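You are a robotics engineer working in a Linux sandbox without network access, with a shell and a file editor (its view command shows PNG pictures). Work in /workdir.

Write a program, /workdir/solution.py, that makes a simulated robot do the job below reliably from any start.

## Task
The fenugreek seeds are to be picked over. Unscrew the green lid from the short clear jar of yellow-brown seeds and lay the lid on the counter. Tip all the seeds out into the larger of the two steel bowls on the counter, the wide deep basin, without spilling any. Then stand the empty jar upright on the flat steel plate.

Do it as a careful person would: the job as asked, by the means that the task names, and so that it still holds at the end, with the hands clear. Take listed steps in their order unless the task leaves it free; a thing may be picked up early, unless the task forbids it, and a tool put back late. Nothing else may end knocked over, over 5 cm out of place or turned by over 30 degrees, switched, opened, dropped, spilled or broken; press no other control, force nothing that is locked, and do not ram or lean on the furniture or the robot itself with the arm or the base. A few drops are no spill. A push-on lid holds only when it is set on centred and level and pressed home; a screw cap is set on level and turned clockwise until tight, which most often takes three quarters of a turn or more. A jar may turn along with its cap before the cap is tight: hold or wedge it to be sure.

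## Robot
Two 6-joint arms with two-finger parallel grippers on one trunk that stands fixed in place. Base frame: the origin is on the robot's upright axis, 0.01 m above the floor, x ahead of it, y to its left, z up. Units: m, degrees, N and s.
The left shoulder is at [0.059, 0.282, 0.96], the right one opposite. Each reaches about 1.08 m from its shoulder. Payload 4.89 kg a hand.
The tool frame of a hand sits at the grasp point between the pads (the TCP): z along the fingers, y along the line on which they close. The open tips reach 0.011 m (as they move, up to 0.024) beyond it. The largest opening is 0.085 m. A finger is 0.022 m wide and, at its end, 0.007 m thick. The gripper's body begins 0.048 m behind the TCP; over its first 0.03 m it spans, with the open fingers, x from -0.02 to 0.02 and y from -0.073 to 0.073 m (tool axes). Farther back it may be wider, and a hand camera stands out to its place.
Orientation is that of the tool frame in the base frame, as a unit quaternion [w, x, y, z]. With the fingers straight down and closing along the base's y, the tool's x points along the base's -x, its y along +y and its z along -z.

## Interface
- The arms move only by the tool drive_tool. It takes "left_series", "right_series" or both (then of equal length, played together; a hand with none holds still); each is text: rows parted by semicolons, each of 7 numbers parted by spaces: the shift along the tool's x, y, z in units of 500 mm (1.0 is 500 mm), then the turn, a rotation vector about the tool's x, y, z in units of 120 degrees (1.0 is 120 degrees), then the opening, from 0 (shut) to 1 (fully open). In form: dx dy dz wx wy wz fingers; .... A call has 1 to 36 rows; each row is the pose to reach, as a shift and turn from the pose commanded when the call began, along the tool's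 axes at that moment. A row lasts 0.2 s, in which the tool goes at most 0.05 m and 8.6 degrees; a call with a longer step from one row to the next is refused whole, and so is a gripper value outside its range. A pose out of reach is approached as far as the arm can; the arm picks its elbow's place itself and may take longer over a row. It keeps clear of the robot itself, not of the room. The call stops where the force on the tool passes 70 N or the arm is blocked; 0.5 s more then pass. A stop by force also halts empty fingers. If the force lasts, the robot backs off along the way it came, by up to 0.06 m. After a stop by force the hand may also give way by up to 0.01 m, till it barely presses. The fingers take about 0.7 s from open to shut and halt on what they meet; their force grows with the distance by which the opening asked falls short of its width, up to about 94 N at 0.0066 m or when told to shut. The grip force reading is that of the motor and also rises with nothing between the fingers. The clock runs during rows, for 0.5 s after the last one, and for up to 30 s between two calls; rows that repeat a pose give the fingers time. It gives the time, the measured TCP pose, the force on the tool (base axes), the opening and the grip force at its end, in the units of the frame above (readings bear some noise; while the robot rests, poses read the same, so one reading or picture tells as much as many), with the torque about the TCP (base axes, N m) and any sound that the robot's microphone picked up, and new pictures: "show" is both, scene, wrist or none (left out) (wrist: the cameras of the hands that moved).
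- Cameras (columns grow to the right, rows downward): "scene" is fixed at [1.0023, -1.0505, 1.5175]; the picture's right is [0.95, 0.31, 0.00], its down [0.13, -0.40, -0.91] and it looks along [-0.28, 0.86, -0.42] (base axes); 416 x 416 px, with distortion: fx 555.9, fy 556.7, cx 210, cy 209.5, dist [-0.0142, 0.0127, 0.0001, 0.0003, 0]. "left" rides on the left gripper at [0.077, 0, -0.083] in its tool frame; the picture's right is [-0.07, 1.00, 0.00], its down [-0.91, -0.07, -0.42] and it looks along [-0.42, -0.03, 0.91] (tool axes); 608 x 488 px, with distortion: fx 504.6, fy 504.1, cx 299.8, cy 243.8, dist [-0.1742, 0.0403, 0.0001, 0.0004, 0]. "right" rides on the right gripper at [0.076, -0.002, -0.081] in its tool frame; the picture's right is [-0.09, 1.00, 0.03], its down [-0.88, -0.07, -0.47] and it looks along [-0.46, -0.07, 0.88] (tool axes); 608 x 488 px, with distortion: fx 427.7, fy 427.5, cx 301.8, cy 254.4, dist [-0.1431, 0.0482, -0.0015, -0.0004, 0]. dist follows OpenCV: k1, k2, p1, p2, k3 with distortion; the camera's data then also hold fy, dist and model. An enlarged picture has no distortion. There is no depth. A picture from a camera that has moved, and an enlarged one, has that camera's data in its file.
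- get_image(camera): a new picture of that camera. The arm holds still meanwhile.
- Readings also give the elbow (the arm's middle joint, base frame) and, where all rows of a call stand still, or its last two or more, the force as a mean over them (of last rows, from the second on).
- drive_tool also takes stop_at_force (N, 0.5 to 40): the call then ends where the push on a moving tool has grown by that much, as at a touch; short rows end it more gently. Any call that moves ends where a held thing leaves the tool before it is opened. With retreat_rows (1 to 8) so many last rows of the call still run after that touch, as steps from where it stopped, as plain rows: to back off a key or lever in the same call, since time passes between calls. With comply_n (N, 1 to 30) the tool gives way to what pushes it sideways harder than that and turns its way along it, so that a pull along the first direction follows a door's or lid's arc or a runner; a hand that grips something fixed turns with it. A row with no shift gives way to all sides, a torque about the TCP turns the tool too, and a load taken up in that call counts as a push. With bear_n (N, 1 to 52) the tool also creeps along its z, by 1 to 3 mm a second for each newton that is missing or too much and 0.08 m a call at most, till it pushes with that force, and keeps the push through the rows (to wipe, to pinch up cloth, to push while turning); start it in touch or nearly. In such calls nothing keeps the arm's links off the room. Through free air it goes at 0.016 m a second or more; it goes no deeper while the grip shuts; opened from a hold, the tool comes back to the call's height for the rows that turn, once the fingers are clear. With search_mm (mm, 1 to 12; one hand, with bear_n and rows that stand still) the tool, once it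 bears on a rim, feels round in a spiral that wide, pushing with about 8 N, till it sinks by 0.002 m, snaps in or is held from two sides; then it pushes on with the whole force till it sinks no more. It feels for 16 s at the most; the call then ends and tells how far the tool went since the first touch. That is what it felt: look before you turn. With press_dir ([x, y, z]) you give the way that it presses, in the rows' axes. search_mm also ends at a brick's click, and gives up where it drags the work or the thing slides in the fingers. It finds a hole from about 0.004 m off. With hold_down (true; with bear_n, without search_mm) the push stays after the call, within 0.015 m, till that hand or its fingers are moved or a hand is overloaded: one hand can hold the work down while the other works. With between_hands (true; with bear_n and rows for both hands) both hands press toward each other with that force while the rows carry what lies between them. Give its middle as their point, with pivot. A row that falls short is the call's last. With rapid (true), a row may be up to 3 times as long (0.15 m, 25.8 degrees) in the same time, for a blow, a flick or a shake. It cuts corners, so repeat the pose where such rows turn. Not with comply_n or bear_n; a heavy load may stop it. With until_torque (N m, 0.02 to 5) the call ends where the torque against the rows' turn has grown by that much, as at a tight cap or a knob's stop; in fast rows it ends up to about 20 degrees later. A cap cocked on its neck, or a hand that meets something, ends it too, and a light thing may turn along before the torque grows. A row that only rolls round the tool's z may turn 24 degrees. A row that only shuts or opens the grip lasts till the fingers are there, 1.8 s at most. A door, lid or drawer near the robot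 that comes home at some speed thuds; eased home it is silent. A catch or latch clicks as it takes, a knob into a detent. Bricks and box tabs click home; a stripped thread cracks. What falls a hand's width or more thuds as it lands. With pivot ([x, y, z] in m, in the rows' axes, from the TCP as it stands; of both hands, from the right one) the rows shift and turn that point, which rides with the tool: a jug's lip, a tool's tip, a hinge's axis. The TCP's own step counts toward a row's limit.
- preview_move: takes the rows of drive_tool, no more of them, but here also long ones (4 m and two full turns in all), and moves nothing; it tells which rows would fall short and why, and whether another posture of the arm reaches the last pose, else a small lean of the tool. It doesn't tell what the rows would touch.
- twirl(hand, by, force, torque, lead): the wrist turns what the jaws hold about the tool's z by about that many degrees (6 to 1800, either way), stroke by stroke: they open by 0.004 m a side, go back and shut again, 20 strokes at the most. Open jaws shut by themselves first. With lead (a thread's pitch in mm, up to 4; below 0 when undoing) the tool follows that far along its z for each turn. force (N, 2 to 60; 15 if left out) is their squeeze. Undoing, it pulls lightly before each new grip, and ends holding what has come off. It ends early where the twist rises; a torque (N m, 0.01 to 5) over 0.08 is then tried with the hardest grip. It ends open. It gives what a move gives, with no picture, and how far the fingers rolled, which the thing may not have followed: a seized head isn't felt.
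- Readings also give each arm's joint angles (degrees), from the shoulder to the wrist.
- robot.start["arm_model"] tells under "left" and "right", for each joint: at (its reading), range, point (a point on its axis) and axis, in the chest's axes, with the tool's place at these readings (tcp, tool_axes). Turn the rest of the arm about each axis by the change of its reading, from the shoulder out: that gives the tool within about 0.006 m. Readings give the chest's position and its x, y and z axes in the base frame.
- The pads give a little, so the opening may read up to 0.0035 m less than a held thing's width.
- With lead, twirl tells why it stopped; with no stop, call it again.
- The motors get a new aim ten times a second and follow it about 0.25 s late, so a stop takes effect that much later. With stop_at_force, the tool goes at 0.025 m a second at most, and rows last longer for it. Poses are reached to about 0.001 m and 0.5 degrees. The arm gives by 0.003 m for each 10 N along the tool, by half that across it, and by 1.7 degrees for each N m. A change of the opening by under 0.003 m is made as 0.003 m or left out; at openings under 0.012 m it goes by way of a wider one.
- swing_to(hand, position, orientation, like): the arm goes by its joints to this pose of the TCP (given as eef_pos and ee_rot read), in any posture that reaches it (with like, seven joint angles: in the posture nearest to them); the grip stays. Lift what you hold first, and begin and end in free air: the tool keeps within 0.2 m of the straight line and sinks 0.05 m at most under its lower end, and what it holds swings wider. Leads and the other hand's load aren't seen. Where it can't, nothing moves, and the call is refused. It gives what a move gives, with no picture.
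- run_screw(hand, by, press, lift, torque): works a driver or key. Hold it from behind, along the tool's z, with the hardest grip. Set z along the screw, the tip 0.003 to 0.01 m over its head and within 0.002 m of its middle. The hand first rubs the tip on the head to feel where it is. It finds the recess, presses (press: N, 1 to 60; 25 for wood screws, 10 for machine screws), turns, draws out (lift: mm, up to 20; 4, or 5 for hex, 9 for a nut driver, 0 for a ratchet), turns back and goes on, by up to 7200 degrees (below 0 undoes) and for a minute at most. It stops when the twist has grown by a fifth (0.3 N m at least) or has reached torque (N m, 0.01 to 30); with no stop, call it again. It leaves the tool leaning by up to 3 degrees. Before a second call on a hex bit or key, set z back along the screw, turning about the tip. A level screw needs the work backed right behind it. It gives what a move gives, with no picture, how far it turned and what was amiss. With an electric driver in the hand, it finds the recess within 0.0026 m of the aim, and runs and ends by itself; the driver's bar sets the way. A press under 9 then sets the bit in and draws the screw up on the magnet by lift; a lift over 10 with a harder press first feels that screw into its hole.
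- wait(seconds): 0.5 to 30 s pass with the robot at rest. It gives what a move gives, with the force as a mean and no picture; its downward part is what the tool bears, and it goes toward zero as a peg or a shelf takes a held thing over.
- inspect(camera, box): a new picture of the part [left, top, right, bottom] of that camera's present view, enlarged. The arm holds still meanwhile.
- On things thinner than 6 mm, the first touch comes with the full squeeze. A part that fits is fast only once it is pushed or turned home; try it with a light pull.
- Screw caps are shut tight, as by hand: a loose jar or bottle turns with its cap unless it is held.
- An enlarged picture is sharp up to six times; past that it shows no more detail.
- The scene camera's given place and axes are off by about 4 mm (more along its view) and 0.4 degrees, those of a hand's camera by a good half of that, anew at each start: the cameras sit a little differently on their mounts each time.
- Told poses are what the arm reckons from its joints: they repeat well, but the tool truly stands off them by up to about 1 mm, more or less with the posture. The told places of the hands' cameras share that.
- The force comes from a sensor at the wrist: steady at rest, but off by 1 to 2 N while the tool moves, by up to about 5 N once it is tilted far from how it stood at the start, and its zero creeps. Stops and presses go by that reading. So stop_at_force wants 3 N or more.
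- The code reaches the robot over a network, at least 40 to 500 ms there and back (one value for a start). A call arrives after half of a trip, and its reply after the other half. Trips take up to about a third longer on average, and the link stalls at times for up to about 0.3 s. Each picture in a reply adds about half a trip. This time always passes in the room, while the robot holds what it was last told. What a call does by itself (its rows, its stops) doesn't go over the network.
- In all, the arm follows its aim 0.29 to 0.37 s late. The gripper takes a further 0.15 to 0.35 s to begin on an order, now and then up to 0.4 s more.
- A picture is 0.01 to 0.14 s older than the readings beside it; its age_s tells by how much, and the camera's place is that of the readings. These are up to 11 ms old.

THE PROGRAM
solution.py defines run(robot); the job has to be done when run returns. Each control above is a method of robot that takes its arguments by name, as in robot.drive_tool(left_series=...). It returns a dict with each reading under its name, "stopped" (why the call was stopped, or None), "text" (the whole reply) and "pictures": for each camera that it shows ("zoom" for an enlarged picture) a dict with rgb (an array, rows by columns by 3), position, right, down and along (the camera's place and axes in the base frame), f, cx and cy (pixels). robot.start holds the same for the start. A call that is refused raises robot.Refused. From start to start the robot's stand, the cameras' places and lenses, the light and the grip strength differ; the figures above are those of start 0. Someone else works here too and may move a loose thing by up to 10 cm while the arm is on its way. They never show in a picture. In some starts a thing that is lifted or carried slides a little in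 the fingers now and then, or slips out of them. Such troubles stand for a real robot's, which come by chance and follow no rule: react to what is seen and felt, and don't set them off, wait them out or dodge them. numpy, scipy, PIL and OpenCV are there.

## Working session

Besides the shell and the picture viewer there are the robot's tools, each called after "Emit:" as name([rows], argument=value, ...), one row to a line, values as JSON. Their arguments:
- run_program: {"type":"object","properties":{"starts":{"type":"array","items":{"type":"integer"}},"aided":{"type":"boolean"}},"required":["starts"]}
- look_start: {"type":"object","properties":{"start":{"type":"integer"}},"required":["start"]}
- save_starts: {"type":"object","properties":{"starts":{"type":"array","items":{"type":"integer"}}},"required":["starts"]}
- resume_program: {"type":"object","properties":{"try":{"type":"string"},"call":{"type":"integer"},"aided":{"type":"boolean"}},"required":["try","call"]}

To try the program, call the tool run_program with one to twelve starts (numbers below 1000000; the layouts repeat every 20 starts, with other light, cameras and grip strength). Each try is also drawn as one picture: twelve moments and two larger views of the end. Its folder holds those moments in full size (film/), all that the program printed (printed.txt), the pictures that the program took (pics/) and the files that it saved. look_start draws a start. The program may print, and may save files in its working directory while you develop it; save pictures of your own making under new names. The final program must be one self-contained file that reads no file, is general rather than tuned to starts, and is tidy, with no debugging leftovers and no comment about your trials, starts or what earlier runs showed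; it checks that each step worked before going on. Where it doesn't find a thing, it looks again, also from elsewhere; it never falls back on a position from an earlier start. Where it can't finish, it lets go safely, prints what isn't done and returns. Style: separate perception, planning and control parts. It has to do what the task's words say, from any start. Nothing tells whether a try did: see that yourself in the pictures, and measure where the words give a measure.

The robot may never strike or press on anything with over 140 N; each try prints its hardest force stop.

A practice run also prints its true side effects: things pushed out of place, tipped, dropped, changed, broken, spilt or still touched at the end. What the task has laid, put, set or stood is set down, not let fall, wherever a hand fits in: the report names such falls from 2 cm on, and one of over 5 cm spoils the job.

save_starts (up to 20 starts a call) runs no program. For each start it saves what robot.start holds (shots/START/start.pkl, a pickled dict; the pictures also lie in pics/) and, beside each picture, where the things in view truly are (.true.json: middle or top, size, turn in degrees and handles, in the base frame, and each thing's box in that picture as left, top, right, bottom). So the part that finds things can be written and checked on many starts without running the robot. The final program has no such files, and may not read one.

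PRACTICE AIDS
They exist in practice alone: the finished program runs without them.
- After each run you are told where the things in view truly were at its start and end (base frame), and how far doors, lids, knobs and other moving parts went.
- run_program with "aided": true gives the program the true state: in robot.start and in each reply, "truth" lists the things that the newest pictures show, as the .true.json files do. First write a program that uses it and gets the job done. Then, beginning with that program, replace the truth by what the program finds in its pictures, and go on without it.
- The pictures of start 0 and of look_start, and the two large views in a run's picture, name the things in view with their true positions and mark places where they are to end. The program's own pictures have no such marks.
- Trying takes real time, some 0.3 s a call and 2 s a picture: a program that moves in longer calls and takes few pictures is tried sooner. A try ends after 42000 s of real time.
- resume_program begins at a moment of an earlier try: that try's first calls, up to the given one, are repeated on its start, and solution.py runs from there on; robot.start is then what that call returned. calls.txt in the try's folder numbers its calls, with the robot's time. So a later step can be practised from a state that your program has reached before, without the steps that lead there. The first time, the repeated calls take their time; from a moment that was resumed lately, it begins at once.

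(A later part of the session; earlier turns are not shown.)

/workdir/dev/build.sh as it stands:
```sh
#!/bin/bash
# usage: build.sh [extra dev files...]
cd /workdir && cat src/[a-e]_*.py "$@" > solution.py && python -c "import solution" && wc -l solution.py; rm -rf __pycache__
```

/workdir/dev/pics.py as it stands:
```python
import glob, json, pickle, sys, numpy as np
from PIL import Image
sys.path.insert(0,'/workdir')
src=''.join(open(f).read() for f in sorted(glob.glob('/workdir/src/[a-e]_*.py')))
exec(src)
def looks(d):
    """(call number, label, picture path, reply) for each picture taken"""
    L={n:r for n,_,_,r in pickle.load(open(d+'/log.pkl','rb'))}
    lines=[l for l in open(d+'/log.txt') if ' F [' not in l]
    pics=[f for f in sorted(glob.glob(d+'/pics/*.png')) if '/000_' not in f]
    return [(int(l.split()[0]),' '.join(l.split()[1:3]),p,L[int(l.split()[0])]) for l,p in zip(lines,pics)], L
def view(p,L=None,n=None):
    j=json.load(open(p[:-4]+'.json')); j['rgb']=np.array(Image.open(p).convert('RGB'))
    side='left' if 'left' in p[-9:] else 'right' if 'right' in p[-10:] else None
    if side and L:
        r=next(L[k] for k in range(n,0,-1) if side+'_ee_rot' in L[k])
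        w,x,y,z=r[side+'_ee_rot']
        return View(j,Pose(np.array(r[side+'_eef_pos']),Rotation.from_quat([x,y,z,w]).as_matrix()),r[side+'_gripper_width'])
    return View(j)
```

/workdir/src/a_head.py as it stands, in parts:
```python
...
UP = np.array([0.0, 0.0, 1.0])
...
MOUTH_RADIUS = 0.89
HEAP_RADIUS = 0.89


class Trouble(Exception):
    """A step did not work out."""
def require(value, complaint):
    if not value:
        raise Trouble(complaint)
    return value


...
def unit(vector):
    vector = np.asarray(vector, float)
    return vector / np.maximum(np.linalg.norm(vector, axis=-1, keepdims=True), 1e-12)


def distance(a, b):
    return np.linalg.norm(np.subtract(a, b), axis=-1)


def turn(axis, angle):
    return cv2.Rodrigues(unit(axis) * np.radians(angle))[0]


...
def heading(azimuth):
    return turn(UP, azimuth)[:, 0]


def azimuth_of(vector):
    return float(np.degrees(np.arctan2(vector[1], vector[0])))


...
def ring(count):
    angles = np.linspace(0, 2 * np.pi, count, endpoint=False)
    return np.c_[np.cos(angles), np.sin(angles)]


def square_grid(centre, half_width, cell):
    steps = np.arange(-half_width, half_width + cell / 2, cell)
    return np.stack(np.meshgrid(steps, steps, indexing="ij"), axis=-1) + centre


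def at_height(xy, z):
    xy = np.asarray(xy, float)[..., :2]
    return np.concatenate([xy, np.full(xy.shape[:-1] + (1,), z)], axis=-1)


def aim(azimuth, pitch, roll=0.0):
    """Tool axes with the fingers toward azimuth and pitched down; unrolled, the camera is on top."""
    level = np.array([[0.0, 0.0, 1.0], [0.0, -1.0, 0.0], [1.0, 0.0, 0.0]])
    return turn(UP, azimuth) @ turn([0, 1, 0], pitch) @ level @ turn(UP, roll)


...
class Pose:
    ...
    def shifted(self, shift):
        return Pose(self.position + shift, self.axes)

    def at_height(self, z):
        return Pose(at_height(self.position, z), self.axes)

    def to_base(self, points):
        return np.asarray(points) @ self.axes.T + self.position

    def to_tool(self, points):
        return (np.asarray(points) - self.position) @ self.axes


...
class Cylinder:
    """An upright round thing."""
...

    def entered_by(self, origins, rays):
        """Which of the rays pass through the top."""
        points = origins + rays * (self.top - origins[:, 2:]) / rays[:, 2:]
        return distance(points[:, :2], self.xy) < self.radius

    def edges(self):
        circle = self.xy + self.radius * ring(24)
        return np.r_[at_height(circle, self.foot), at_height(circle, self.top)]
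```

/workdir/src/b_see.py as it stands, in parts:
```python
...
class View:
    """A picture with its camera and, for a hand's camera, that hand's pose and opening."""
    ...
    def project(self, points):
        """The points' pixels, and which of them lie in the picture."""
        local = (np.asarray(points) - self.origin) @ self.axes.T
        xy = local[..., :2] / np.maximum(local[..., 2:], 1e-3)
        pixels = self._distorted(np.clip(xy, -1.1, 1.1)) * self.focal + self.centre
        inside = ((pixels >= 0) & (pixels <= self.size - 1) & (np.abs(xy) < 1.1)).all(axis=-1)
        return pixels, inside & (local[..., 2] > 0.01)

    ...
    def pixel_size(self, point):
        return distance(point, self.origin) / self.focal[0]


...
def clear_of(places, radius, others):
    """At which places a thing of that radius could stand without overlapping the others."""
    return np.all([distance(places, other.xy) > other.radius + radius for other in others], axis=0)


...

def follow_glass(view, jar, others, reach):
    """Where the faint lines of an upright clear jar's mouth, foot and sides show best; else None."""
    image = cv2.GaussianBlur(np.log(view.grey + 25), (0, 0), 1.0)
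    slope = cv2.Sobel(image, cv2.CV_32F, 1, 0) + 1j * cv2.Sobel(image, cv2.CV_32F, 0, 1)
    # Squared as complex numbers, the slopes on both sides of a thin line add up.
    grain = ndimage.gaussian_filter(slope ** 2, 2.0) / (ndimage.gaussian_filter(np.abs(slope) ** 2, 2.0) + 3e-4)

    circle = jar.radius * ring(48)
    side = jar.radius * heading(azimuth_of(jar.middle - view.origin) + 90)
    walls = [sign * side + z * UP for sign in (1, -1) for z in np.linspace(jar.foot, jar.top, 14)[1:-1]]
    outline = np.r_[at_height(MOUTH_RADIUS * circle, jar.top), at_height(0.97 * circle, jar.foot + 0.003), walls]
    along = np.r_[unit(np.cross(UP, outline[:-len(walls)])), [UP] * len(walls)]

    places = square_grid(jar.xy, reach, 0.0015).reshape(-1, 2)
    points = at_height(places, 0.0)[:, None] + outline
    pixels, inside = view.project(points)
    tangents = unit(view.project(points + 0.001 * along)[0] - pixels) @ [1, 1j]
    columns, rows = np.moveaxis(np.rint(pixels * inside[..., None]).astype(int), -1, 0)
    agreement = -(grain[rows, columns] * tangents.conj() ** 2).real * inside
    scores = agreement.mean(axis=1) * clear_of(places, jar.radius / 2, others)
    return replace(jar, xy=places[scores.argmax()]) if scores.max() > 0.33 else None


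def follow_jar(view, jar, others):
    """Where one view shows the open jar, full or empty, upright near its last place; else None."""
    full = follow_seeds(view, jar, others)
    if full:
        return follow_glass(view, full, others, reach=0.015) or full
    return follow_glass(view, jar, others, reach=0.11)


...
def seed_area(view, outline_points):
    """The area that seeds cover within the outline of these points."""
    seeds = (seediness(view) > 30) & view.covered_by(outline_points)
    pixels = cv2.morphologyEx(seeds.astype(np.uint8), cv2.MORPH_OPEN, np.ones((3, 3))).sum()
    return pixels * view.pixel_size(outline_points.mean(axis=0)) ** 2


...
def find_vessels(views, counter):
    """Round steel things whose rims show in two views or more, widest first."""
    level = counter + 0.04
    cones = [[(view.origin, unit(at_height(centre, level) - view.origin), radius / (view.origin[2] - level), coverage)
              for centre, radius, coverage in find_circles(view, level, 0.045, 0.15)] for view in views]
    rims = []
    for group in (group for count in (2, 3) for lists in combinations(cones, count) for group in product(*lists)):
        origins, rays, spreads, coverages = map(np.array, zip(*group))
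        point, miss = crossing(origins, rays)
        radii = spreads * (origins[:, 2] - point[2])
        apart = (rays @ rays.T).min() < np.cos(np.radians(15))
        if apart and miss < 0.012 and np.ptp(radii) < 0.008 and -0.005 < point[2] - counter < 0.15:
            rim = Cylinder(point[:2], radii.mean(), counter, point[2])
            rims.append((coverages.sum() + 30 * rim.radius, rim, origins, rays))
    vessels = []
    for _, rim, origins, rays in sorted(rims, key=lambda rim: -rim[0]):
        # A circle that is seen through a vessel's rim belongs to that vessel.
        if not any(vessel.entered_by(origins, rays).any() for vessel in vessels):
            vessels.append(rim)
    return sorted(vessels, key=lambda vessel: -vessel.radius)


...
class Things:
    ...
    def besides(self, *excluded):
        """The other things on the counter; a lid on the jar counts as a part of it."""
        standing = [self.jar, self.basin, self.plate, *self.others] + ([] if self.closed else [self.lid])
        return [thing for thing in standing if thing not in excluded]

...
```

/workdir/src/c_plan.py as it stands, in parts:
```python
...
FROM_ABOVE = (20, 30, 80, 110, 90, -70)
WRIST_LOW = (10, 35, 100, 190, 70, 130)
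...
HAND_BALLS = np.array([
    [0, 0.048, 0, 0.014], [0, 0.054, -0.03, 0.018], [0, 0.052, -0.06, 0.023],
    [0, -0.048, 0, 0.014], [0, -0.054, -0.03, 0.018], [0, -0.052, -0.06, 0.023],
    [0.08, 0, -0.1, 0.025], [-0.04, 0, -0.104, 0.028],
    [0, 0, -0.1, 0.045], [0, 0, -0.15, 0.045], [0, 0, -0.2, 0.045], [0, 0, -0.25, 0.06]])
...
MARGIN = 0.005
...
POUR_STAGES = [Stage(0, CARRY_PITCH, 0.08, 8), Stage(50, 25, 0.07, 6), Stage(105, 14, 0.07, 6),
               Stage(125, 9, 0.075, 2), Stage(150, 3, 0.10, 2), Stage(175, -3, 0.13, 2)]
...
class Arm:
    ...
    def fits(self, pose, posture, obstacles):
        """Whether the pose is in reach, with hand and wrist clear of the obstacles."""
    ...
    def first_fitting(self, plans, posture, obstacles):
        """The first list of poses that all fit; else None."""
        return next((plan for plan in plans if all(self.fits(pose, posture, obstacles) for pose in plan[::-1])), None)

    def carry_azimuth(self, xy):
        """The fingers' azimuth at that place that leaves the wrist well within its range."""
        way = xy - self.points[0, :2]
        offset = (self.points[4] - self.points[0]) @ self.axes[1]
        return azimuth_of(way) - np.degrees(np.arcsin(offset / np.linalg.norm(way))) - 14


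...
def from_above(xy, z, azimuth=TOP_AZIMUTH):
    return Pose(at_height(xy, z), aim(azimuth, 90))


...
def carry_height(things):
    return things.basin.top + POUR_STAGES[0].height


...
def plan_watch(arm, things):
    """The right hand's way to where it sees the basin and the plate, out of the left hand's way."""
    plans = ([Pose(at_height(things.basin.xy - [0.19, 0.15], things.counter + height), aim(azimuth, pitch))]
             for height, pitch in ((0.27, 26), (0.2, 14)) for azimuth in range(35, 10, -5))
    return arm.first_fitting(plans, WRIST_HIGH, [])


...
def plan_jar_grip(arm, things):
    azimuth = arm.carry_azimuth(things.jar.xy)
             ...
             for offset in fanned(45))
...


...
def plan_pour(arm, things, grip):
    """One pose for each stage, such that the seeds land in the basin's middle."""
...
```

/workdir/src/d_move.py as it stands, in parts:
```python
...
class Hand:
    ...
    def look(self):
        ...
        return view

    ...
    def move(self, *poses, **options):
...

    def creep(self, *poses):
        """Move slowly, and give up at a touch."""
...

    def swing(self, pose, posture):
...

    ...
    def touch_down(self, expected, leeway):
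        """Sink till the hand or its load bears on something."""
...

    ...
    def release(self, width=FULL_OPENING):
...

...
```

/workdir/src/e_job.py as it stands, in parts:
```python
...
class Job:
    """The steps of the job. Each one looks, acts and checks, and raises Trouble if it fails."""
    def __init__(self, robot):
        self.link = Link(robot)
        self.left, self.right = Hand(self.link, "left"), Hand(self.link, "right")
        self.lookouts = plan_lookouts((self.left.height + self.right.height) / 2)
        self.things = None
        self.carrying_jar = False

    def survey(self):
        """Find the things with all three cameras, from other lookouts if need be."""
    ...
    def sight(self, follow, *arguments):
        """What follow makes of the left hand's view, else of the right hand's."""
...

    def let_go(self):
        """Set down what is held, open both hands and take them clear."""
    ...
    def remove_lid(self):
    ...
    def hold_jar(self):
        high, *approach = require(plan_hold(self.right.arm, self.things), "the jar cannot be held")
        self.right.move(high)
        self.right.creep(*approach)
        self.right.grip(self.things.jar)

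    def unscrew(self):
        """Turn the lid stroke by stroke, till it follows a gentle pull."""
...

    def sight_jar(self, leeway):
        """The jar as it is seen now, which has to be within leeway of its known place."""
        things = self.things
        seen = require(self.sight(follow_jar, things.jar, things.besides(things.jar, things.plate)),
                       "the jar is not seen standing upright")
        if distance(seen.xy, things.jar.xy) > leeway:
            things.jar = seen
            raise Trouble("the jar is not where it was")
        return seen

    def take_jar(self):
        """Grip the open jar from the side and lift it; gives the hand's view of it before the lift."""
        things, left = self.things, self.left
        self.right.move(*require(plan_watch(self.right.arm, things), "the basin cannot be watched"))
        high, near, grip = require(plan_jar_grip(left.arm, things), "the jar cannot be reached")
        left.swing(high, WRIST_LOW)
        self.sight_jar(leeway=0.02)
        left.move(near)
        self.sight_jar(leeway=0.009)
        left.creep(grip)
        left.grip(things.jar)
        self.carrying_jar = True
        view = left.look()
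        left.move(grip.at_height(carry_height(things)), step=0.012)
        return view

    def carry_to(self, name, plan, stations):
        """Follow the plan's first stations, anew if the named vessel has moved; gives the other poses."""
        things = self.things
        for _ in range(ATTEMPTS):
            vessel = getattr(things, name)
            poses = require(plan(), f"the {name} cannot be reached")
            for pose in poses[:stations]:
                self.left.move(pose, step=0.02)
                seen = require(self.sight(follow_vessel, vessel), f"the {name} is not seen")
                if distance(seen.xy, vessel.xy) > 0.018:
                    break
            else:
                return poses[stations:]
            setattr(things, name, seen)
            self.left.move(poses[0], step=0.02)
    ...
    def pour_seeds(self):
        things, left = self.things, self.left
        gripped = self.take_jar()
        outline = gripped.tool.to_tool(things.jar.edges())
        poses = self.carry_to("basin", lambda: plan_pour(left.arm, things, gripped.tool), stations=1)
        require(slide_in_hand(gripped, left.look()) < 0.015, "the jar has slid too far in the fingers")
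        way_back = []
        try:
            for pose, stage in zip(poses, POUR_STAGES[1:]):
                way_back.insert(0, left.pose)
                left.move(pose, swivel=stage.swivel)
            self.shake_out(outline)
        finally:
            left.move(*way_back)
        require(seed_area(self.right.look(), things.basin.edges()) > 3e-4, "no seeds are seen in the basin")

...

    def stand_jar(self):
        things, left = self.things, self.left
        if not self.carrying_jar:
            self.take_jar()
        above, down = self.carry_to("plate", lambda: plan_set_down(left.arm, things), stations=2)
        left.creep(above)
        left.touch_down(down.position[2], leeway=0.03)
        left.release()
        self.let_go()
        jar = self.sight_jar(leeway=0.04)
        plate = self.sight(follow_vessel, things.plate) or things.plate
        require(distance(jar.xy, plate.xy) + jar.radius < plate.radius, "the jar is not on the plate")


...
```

```bash
cd /workdir && cp -r src dev/src_v2 && python - <<'E'
p='src/b_see.py'; s=open(p).read()
old=s[s.index('def follow_glass'):s.index('def follow_jar')]
new='''def grain_of(view, blur):
    """The way that faint lines run at each pixel, as the complex square of their normal."""
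    image = cv2.GaussianBlur(np.log(view.grey + 25), (0, 0), 1.0)
    slope = cv2.Sobel(image, cv2.CV_32F, 1, 0) + 1j * cv2.Sobel(image, cv2.CV_32F, 0, 1)
    return ndimage.gaussian_filter(slope ** 2, blur) / (ndimage.gaussian_filter(np.abs(slope) ** 2, blur) + 3e-4)


def glass_scores(view, grain, jar, middles, axes):
    """How well the lines of a clear jar's rings and sides show, for each of these middles and axes."""
    rings = np.concatenate([at_height(radius * ring(20), z) for radius, z in JAR_RINGS])
    sides = [(x, 0, z) for x in (1, -1) for z in np.linspace(-0.4, 0.15, 6)]
    outline = np.r_[rings, sides] * [jar.radius, jar.radius, jar.height]
    along = np.r_[unit(np.cross(UP, rings)), [UP] * len(sides)]

    across = unit(np.cross(axes, middles - view.origin))
    frames = np.stack(np.broadcast_arrays(across, np.cross(axes, across), axes), axis=1)
    pixels, inside = view.project(middles[:, None] + outline @ frames)
    tangents = unit(view.project(middles[:, None] + (outline + 0.001 * along) @ frames)[0] - pixels) @ [1, 1j]
    columns, rows = np.moveaxis(np.rint(pixels * inside[..., None]).astype(int), -1, 0)
    return -((grain[rows, columns] * tangents.conj() ** 2).real * inside).mean(axis=1)


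def follow_glass(view, jar, others, reach):
    """Where the faint lines of an upright clear jar show best; else None."""
    places = square_grid(jar.xy, reach, 0.0015).reshape(-1, 2)
    scores = glass_scores(view, grain_of(view, 2.0), jar, at_height(places, jar.middle[2]), UP)
    scores *= clear_of(places, jar.radius / 2, others)
    return replace(jar, xy=places[scores.argmax()]) if scores.max() > 0.33 else None


def find_fallen_jar(views, jar):
    """The middle and axis of a clear jar that stands, leans or lies near its last place; else None."""
    return None


'''
s=s.replace(old,new)
s=s.replace("if apart and miss < 0.012 and np.ptp(radii) < 0.008 and -0.005 < point[2] - counter < 0.15:","agreeing = miss < 0.012 and np.ptp(radii) < 0.008\n        if apart and agreeing and radii.min() > 0.05 and -0.005 < point[2] - counter < 0.15:")
open(p,'w').write(s)

p='src/a_head.py'; s=open(p).read()
s=s.replace('''HEAP_RADIUS = 0.89
''','''HEAP_RADIUS = 0.89
# Its mouth, shoulder and foot: their radius, and their level from its middle in heights of the jar.
JAR_RINGS = [(0.86, 0.5), (0.98, 0.2), (0.97, -0.47)]
''')
s=s.replace('''    def entered_by(''','''    def gap_to_wall(self, points):
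        """How far the points lie from the flaring wall of an open vessel of this size."""
        wall = np.linspace([0.8 * self.radius, self.foot], [self.radius, self.top], 12)
        return distance(np.c_[distance(points[:, :2], self.xy), points[:, 2]][:, None], wall).min(axis=1)

    def entered_by(''')
open(p,'w').write(s)

p='src/c_plan.py'; s=open(p).read()
s=s.rstrip('\n')+'''


def plan_overlooks(arm, things, xy):
    """Poses from which the left hand sees that place from several sides."""
    aims = [aim(arm.carry_azimuth(xy) - offset, pitch) for offset, pitch in ((0, 40), (5, 75), (40, 40), (80, 45))]
    poses = [Pose(at_height(xy, things.basin.top) - 0.13 * axes[:, 2], axes) for axes in aims]
    return [pose for pose in poses if arm.fits(pose, WRIST_LOW, [])]


def plan_pick_up(arm, things, middle, axis):
    """The posture, the way and the hand's pitch on the jar for a grip across a jar that has this
    middle and axis: as clear of counter and vessels, and as straight from above, as can be."""
    lean = turn(np.cross(UP, axis), np.degrees(np.arccos(axis[2])))
    choices = []
    for azimuth, pitch in product(range(0, 360, 5), range(25, 96, 10)):
        axes = lean @ aim(azimuth, pitch)
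        grip = Pose(middle - 0.018 * pitch / 90 * axes[:, 2], axes)
        centres = grip.to_base(HAND_BALLS[:, :3])
        gaps = [centres[:, 2] - things.counter, things.basin.gap_to_wall(centres), things.plate.gap_to_wall(centres)]
        cramped = MARGIN - min(MARGIN, (gaps - HAND_BALLS[:, 3]).min())
        if cramped < 0.015 and axes[2, 2] < -0.5:
            choices.append((axes[2, 2] + 50 * cramped, grip, pitch))
    for _, grip, pitch in sorted(choices, key=lambda choice: choice[0]):
        near = grip.shifted(-0.07 * grip.axes[:, 2])
        way = [near.at_height(carry_height(things)), near, grip]
        for posture in (WRIST_LOW, FROM_ABOVE):
            if arm.first_fitting([way], posture, things.besides(things.jar, things.basin, things.plate)):
                return posture, way, pitch
    raise Trouble("the fallen jar cannot be reached")


def plan_righting(arm, lifted, posture, pitch, place):
    """From the lifted pose: fingers straight down, turned about, and the jar upright over the place."""
    azimuth, z = arm.carry_azimuth(place) - 10, lifted.position[2]
    stops = ([from_above(xy, z, azimuth_of(lifted.axes[:, 1]) + 90)] for xy in np.linspace(lifted.position[:2], place, 9))
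    down, = require(arm.first_fitting(stops, posture, []), "the fallen jar cannot be turned upright")
    return down, Pose(down.position, aim(arm.carry_azimuth(down.position[:2]) - 10, 90)), Pose(at_height(place, z), aim(azimuth, pitch))


'''
open(p,'w').write(s)

p='src/e_job.py'; s=open(p).read()
s=s.replace('''        self.carrying_jar = False

    def survey''','''        self.jar_home = None
        self.carrying_jar = self.jar_astray = False

    def survey''')
s=s.replace('''            self.carrying_jar = False
        for hand''','''            self.carrying_jar, self.jar_astray = False, True
        for hand''')
s=s.replace('''        self.right.grip(self.things.jar)
''','''        self.right.grip(self.things.jar)
        self.jar_home = self.things.jar
''')
old=s[s.index('    def sight_jar'):s.index('        high, near, grip = require(plan_jar_grip')]
new='''    def sight_jar(self, leeway):
        """The jar as it is seen now, which has to be within leeway of its known place."""
        things = self.things
        seen = self.sight(follow_jar, things.jar, things.besides(things.jar, things.plate))
        self.jar_astray = seen is None
        require(seen, "the jar is not seen standing upright")
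        if distance(seen.xy, things.jar.xy) > leeway:
            things.jar = seen
            raise Trouble("the jar is not where it was")
        return seen

    def seek_jar(self):
        """The jar's middle and axis, from a look round each of the places where it may have got to."""
        things = self.things
        for place in (things.jar, things.basin, things.plate, self.jar_home):
            views = [self.right.look()]
            for pose in plan_overlooks(self.left.arm, things, place.xy):
                self.left.swing(pose, WRIST_LOW)
                views.append(self.left.look())
            found = find_fallen_jar(views, replace(things.jar, xy=place.xy))
            if found:
                return found
        raise Trouble("the jar is not found")

    def rescue_jar(self):
        """Find a jar that has gone astray and, unless it stands free, stand it where it was opened."""
        things, left, home = self.things, self.left, self.jar_home
        self.jar_astray = False
        middle, axis = self.seek_jar()
        things.jar = replace(things.jar, xy=middle[:2])
        if axis[2] > 0.99 and plan_jar_grip(left.arm, things):
            return
        posture, (high, near, grip), pitch = plan_pick_up(left.arm, things, middle, axis)
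        down, turned, upright = plan_righting(left.arm, high, posture, pitch, home.xy)
        left.swing(high, posture)
        left.move(near)
        left.creep(grip)
        left.grip(things.jar)
        self.carrying_jar = True
        left.move(near, high, down, step=0.012, swivel=4)
        left.swing(turned, WRIST_LOW)
        left.taken_at = upright.at_height(home.middle[2] + (grip.position - middle) @ axis)
        left.move(upright, step=0.02)
        left.touch_down(left.taken_at.position[2], leeway=0.02)
        left.release()
        self.let_go()

    def take_jar(self):
        """Grip the open jar from the side and lift it; gives the hand's view of it before the lift."""
        things, left = self.things, self.left
        self.right.move(*require(plan_watch(self.right.arm, things), "the basin cannot be watched"))
        if self.jar_astray or not plan_jar_grip(left.arm, things):
            self.rescue_jar()
'''
s=s.replace(old,new)
old=s[s.index('        way_back = []'):s.index('    def stand_jar')]
new='''        if not any(self.tip_over(poses, outline) for _ in range(4)):
            print("Not done: some seeds cling to the jar and do not come out.")
        require(seed_area(self.right.look(), things.basin.edges()) > 3e-4, "no seeds are seen in the basin")

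    def tip_over(self, poses, outline):
        """Turn the jar, which has this outline in the hand, over and back; tells whether it was seen empty."""
        left, way_back = self.left, []
        try:
            for pose, stage in zip(poses, POUR_STAGES[1:]):
                way_back.insert(0, left.pose)
                left.move(pose, swivel=stage.swivel)
            left.move(*(Pose(poses[-1].position, poses[-1].axes @ turn(UP, angle)) for angle in (35, -20, 0)))
            return not seed_area(left.look(), left.pose.to_base(outline))
        finally:
            left.move(*way_back)

'''
s=s.replace(old,new)
open(p,'w').write(s)
E
cat > dev/drops.py <<'E'

_find=find_fallen_jar; _S={'n':0}
def truth_pose(views,jar):
    t=_S['spy'].T['fenugreek jar']; c=np.array(t['centre']); tl=np.radians(t['tilt'])
    axes=np.c_[np.sin(tl)*ring(180),np.full(180,np.cos(tl))]; gs=[grain_of(v,2.0) for v in views]
    sc=sum(glass_scores(v,g,jar,np.tile(c,(180,1)),axes) for v,g in zip(views,gs))/len(views)
    return c,axes[sc.argmax()],t['tilt'],sc.max()
def find_fallen_jar(views,jar):
    c,u,tilt,sc=truth_pose(views,jar); _S['n']+=1
    pickle.dump(dict(views=[{**v.__dict__,'tool':v.tool.__dict__,'rgb':v.rgb.astype(np.float16)} for v in views],jar=jar.__dict__,c=c,u=u,tilt=tilt),open('fall%d.pkl'%_S['n'],'wb'))
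    if REAL:
        f=_find(views,jar); print('  tilt',tilt,'d %.0f'%(1000*distance(c[:2],jar.xy)),f and 'err %s %.0f'%((1000*(f[0]-c)).round(),np.degrees(np.arccos(min(1,f[1]@u))))); return f
    print('  tilt',tilt,'d %.0f sc %.2f'%(1000*distance(c[:2],jar.xy),sc)); return c,u
def _run(spy):
    _S['spy']=spy; job=Job(spy); job.survey(); job.remove_lid(); rg=np.random.default_rng(int(job.things.jar.xy[0]*1e6)); left=job.left
    def take():
        for _ in range(3):
            try: return job.take_jar()
            except Trouble as e: print('  T:',str(e)[:60]); job.let_go(); job.survey()
        raise Trouble('gave up')
    try:
      for k in range(5):
        g=take(); th=job.things
        if k==2:
            poses=plan_pour(left.arm,th,g.tool); left.move(poses[0],step=0.02); job.tip_over(poses[1:],g.tool.to_tool(th.jar.edges()))
        if k<3: xy=th.basin.xy+rg.uniform(0,0.045)*heading(rg.uniform(0,360))[:2]; roll=[0,rg.uniform(40,95),rg.uniform(0,110)][k]
        else: xy=th.basin.xy+rg.uniform(0.2,1.0)*(th.plate.xy+[-0.08,0.06]-th.basin.xy); roll=0
        if k==0: xy=th.basin.xy+rg.uniform(0.45,0.66)*th.basin.radius*heading(rg.uniform(80,120))[:2]
        p=Pose(at_height(xy,carry_height(th)),aim(left.arm.carry_azimuth(xy),35)); left.move(p,step=0.02)
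        if roll: left.move(Pose(p.position,aim(left.arm.carry_azimuth(xy),20,roll)))
        left.release(); left.move(p); job.let_go()
      take(); job.stand_jar(); print('all done')
    except Trouble as e: print(k,e)
E
echo "REAL=False" > dev/flag.py; dev/build.sh dev/spy.py dev/drops.py dev/flag.py
```

```text
1398 solution.py
```

Emit:
run_program(starts=[5000,5101,5202,5305,5408,5510], aided=true)

```text
start 5000: the program ran to its end; ended at 233 s after 137 calls; force stops 0; side effects: fenugreek jar tipped; fenugreek jar was dropped, not set down; picture: runs/019_start5000/film.png
truly, at the start (base frame, m): fenugreek jar middle [0.65, 0.099, 0.862], turned -89.0 degrees; steel basin middle [0.68, -0.11, 0.865], turned -89.0 degrees; steel plate middle [0.917, -0.023, 0.837], turned -89.0 degrees; jar lid middle [0.65, 0.099, 0.891], turned -89.0 degrees
truly, at the end (base frame, m): fenugreek jar middle [0.683, -0.15, 0.863], turned -179.0 degrees; steel basin middle [0.68, -0.109, 0.865], turned -89.0 degrees; steel plate middle [0.917, -0.023, 0.837], turned -89.0 degrees; jar lid middle [0.718, 0.226, 0.835], turned -163.0 degrees
truly, parts that move: top drawer unit drawer slides from 0 (shut) to 452 (open) mm: 0 at the start, 0 to 0 on the way, 0 at the end; kitchen scale tare button slides from 0 (shut) to 2 (open) mm: -0 at the start, -0 to -0 on the way, -0 at the end; second drawer unit drawer slides from 0 (shut) to 452 (open) mm: 0 at the start, 0 to 0 on the way, 0 at the end; right pot cupboard door turns from 0 (shut) to 94 (open) degrees: 0 at the start, 0 to 0 on the way, 0 at the end
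  tilt 90 d 91 sc 0.32
  T: the fallen jar cannot be reached
  tilt 90 d 0 sc 0.29
  T: the fallen jar cannot be reached
  tilt 90 d 0 sc 0.28
  T: the fallen jar cannot be reached
1 gave up

start 5101: the program ran to its end; ended at 407 s after 208 calls; force stops 0; side effects: fenugreek jar tipped; spilled 1 ml, and the words allow no drop; picture: runs/019_start5101/film.png
truly, at the start (base frame, m): fenugreek jar middle [0.683, 0.078, 0.885], turned -93.0 degrees; steel basin middle [0.701, -0.136, 0.888], turned -93.0 degrees; steel plate middle [0.948, -0.061, 0.86], turned -93.0 degrees
truly, at the end (base frame, m): fenugreek jar middle [0.474, -1.023, 0.029], turned -38.0 degrees; steel basin middle [0.702, -0.136, 0.888], turned -93.0 degrees; steel plate middle [0.948, -0.061, 0.86], turned -93.0 degrees; jar lid middle [0.752, 0.206, 0.858], turned -164.0 degrees
truly, parts that move: top drawer unit drawer slides from 0 (shut) to 460 (open) mm: 0 at the start, 0 to 0 on the way, 0 at the end; kitchen scale tare button slides from 0 (shut) to 2 (open) mm: -0 at the start, -0 to -0 on the way, -0 at the end; second drawer unit drawer slides from 0 (shut) to 460 (open) mm: 0 at the start, 0 to 0 on the way, 0 at the end
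  tilt 0 d 49 sc 0.61
  tilt 0 d 31 sc 0.62
  tilt 90 d 926 sc 0.03
  T: the fallen jar cannot be reached
  tilt 90 d 0 sc 0.00
  T: the fallen jar cannot be reached
  tilt 90 d 0 sc 0.00
  T: the fallen jar cannot be reached
3 gave up

start 5202: the program ran to its end; ended at 425 s after 227 calls; force stops 0; side effects: fenugreek jar tipped; fenugreek jar was dropped, not set down; picture: runs/019_start5202/film.png
truly, at the start (base frame, m): fenugreek jar middle [0.623, 0.147, 0.949], turned -85.0 degrees; steel basin middle [0.672, -0.076, 0.953], turned -85.0 degrees; steel plate middle [0.921, 0.037, 0.922], turned -85.0 degrees
truly, at the end (base frame, m): fenugreek jar middle [0.81, -0.081, 0.946], turned 12.0 degrees; steel basin middle [0.68, -0.077, 0.953], turned -86.0 degrees; steel plate middle [0.921, 0.037, 0.922], turned -85.0 degrees; jar lid middle [0.692, 0.278, 0.921], turned -173.0 degrees
truly, parts that move: top drawer unit drawer slides from 0 (shut) to 489 (open) mm: 0 at the start, 0 to 0 on the way, 0 at the end; kitchen scale tare button slides from 0 (shut) to 2 (open) mm: -0 at the start, -0 to -0 on the way, -0 at the end; second drawer unit drawer slides from 0 (shut) to 489 (open) mm: 0 at the start, 0 to 0 on the way, 0 at the end
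  tilt 0 d 22 sc 0.57
  tilt 0 d 59 sc 0.55
  tilt 90 d 144 sc 0.12
!!MOVED 184 steel basin [0.671, -0.075, 0.953] [0.68, -0.077, 0.953]
  T: stopped in row 12 (left hand): the force on the tool changed
  tilt 90 d 0 sc 0.20
  T: the fallen jar cannot be turned upright
  tilt 90 d 0 sc 0.21
  T: the fallen jar cannot be turned upright
3 gave up

start 5305: the program ran to its end; ended at 411 s after 237 calls; force stops 0; side effects: fenugreek jar tipped; fenugreek jar was dropped, not set down; picture: runs/019_start5305/film.png
truly, at the start (base frame, m): fenugreek jar middle [0.696, 0.164, 0.99], turned -85.0 degrees; steel basin middle [0.748, -0.07, 0.993], turned -85.0 degrees; steel plate middle [1.009, 0.049, 0.961], turned -85.0 degrees; jar lid middle [0.696, 0.164, 1.023], turned -85.0 degrees
truly, at the end (base frame, m): fenugreek jar middle [0.721, -0.028, 0.994], turned 38.0 degrees; steel basin middle [0.748, -0.065, 0.993], turned -85.0 degrees; steel plate middle [1.009, 0.049, 0.961], turned -85.0 degrees; jar lid middle [0.763, 0.294, 0.959], turned -116.0 degrees
truly, parts that move: top drawer unit drawer slides from 0 (shut) to 513 (open) mm: 0 at the start, 0 to 0 on the way, 0 at the end; second drawer unit drawer slides from 0 (shut) to 513 (open) mm: 0 at the start, 0 to 0 on the way, 0 at the end
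  tilt 0 d 78 sc 0.60
  tilt 0 d 52 sc 0.55
  tilt 99 d 47 sc 0.20
  T: the fallen jar cannot be turned upright
  tilt 99 d 0 sc 0.22
  T: stopped in row 5 (left hand): the force on the tool changed 
  tilt 98 d 2 sc 0.22
  T: stopped in row 13 (left hand): the force on the tool changed
3 gave up

start 5408: the program ran to its end; ended at 295 s after 187 calls; force stops 0; side effects: fenugreek jar tipped; fenugreek jar was dropped, not set down; picture: runs/019_start5408/film.png
truly, at the start (base frame, m): fenugreek jar middle [0.703, 0.117, 0.848], turned -88.0 degrees; steel basin middle [0.74, -0.087, 0.851], turned -88.0 degrees; steel plate middle [0.97, 0.007, 0.823], turned -88.0 degrees; jar lid middle [0.703, 0.117, 0.877], turned -88.0 degrees
truly, at the end (base frame, m): fenugreek jar middle [0.722, -0.054, 0.849], turned -97.0 degrees; steel basin middle [0.747, -0.081, 0.851], turned -89.0 degrees; steel plate middle [0.97, 0.007, 0.823], turned -88.0 degrees; jar lid middle [0.772, 0.246, 0.822], turned -166.0 degrees
truly, parts that move: top drawer unit drawer slides from 0 (shut) to 444 (open) mm: 0 at the start, 0 to 0 on the way, 0 at the end; right pot cupboard door turns from 0 (shut) to 94 (open) degrees: 0 at the start, 0 to 0 on the way, 0 at the end; second drawer unit drawer slides from 0 (shut) to 444 (open) mm: 0 at the start, 0 to 0 on the way, 0 at the end
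!!MOVED 75 steel basin [0.74, -0.087, 0.851] [0.736, -0.081, 0.851]
  tilt 0 d 16 sc 0.58
!!MOVED 116 steel basin [0.736, -0.081, 0.851] [0.748, -0.081, 0.851]
  tilt 90 d 55 sc 0.30
!!MOVED 134 steel basin [0.747, -0.081, 0.851] [0.747, -0.078, 0.851]
  T: stopped in row 3 (left hand): the force on the tool changed 
  tilt 90 d 5 sc 0.26
  T: stopped in row 10 (left hand): the force on the tool changed
  tilt 90 d 3 sc 0.28
  T: stopped in row 10 (left hand): the force on the tool changed
2 gave up

start 5510: the program ran to its end; ended at 432 s after 211 calls; force stops 0; side effects: fenugreek jar was dropped, not set down; picture: runs/019_start5510/film.png
truly, at the start (base frame, m): fenugreek jar middle [0.675, -0.012, 0.955], turned -96.0 degrees; steel basin middle [0.681, -0.243, 0.958], turned -96.0 degrees; steel plate middle [0.95, -0.178, 0.927], turned -96.0 degrees
truly, at the end (base frame, m): fenugreek jar middle [0.841, -0.425, 0.959], turned 108.0 degrees; steel basin middle [0.681, -0.243, 0.958], turned -96.0 degrees; steel plate middle [0.95, -0.178, 0.927], turned -96.0 degrees
truly, parts that move: top drawer unit drawer slides from 0 (shut) to 494 (open) mm: 0 at the start, 0 to 0 on the way, 0 at the end; kitchen scale tare button slides from 0 (shut) to 2 (open) mm: -0 at the start, -0 to -0 on the way, -0 at the end; second drawer unit drawer slides from 0 (shut) to 494 (open) mm: 0 at the start, 0 to 0 on the way, 0 at the end
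  tilt 0 d 22 sc 0.51
  tilt 90 d 42 sc 0.32
  tilt 0 d 266 sc 0.07
  T: the fallen jar cannot be reached
  tilt 0 d 0 sc 0.41
  T: the fallen jar cannot be reached
  tilt 0 d 0 sc 0.41
  T: the fallen jar cannot be reached
3 gave up
```

```bash
cd /workdir && cat > dev/falls.py <<'E'
exec(open('dev/pics.py').read())
def load(f):
    d=pickle.load(open(f,'rb')); vs=[]
    for x in d['views']:
        v=View.__new__(View); v.__dict__.update(x); v.tool=Pose(**x['tool']); v.rgb=v.rgb.astype(np.float32); vs.append(v)
    return vs,Cylinder(**d['jar']),d['c'],d['u'],d['tilt']
def crop(v,jar,c,u=None,S=300,c2=None):
    px=v.project(c)[0]; h=0.075/v.pixel_size(c); k=S/(2*h)
    M=np.array([[k,0,S/2-k*px[0]],[0,k,S/2-k*px[1]]]); im=cv2.warpAffine(np.clip(v.rgb,0,255).astype(np.uint8),M,(S,S),flags=cv2.INTER_CUBIC)
    if u is not None:
        a=unit(np.cross(u,[1,0.1,0.1])); F=np.array([a,np.cross(u,a),u])
        for (r,z),col in zip(JAR_RINGS,[(255,0,0),(0,255,0),(0,0,255),(0,255,255)]):
            for q in v.project((c if c2 is None else c2)+at_height(r*jar.radius*ring(16),z*jar.height)@F)[0]: cv2.circle(im,tuple((M@[*q,1]).round().astype(int)),1,col,-1)
    return im
E
python - <<'E'
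exec(open('dev/falls.py').read())
rows=[]
for f in ['5000/fall2','5202/fall4','5305/fall3','5408/fall2','5510/fall2']:
    vs,jar,c,u,t=load('runs/019_start%s.pkl'%f); ims=[crop(v,jar,c,u,360) for v in vs]
    rows.append(np.hstack(ims+[0*ims[0]]*(5-len(ims))))
Image.fromarray(np.vstack(rows)).save('dev/a.png')
E
```

```text
(no output)
```

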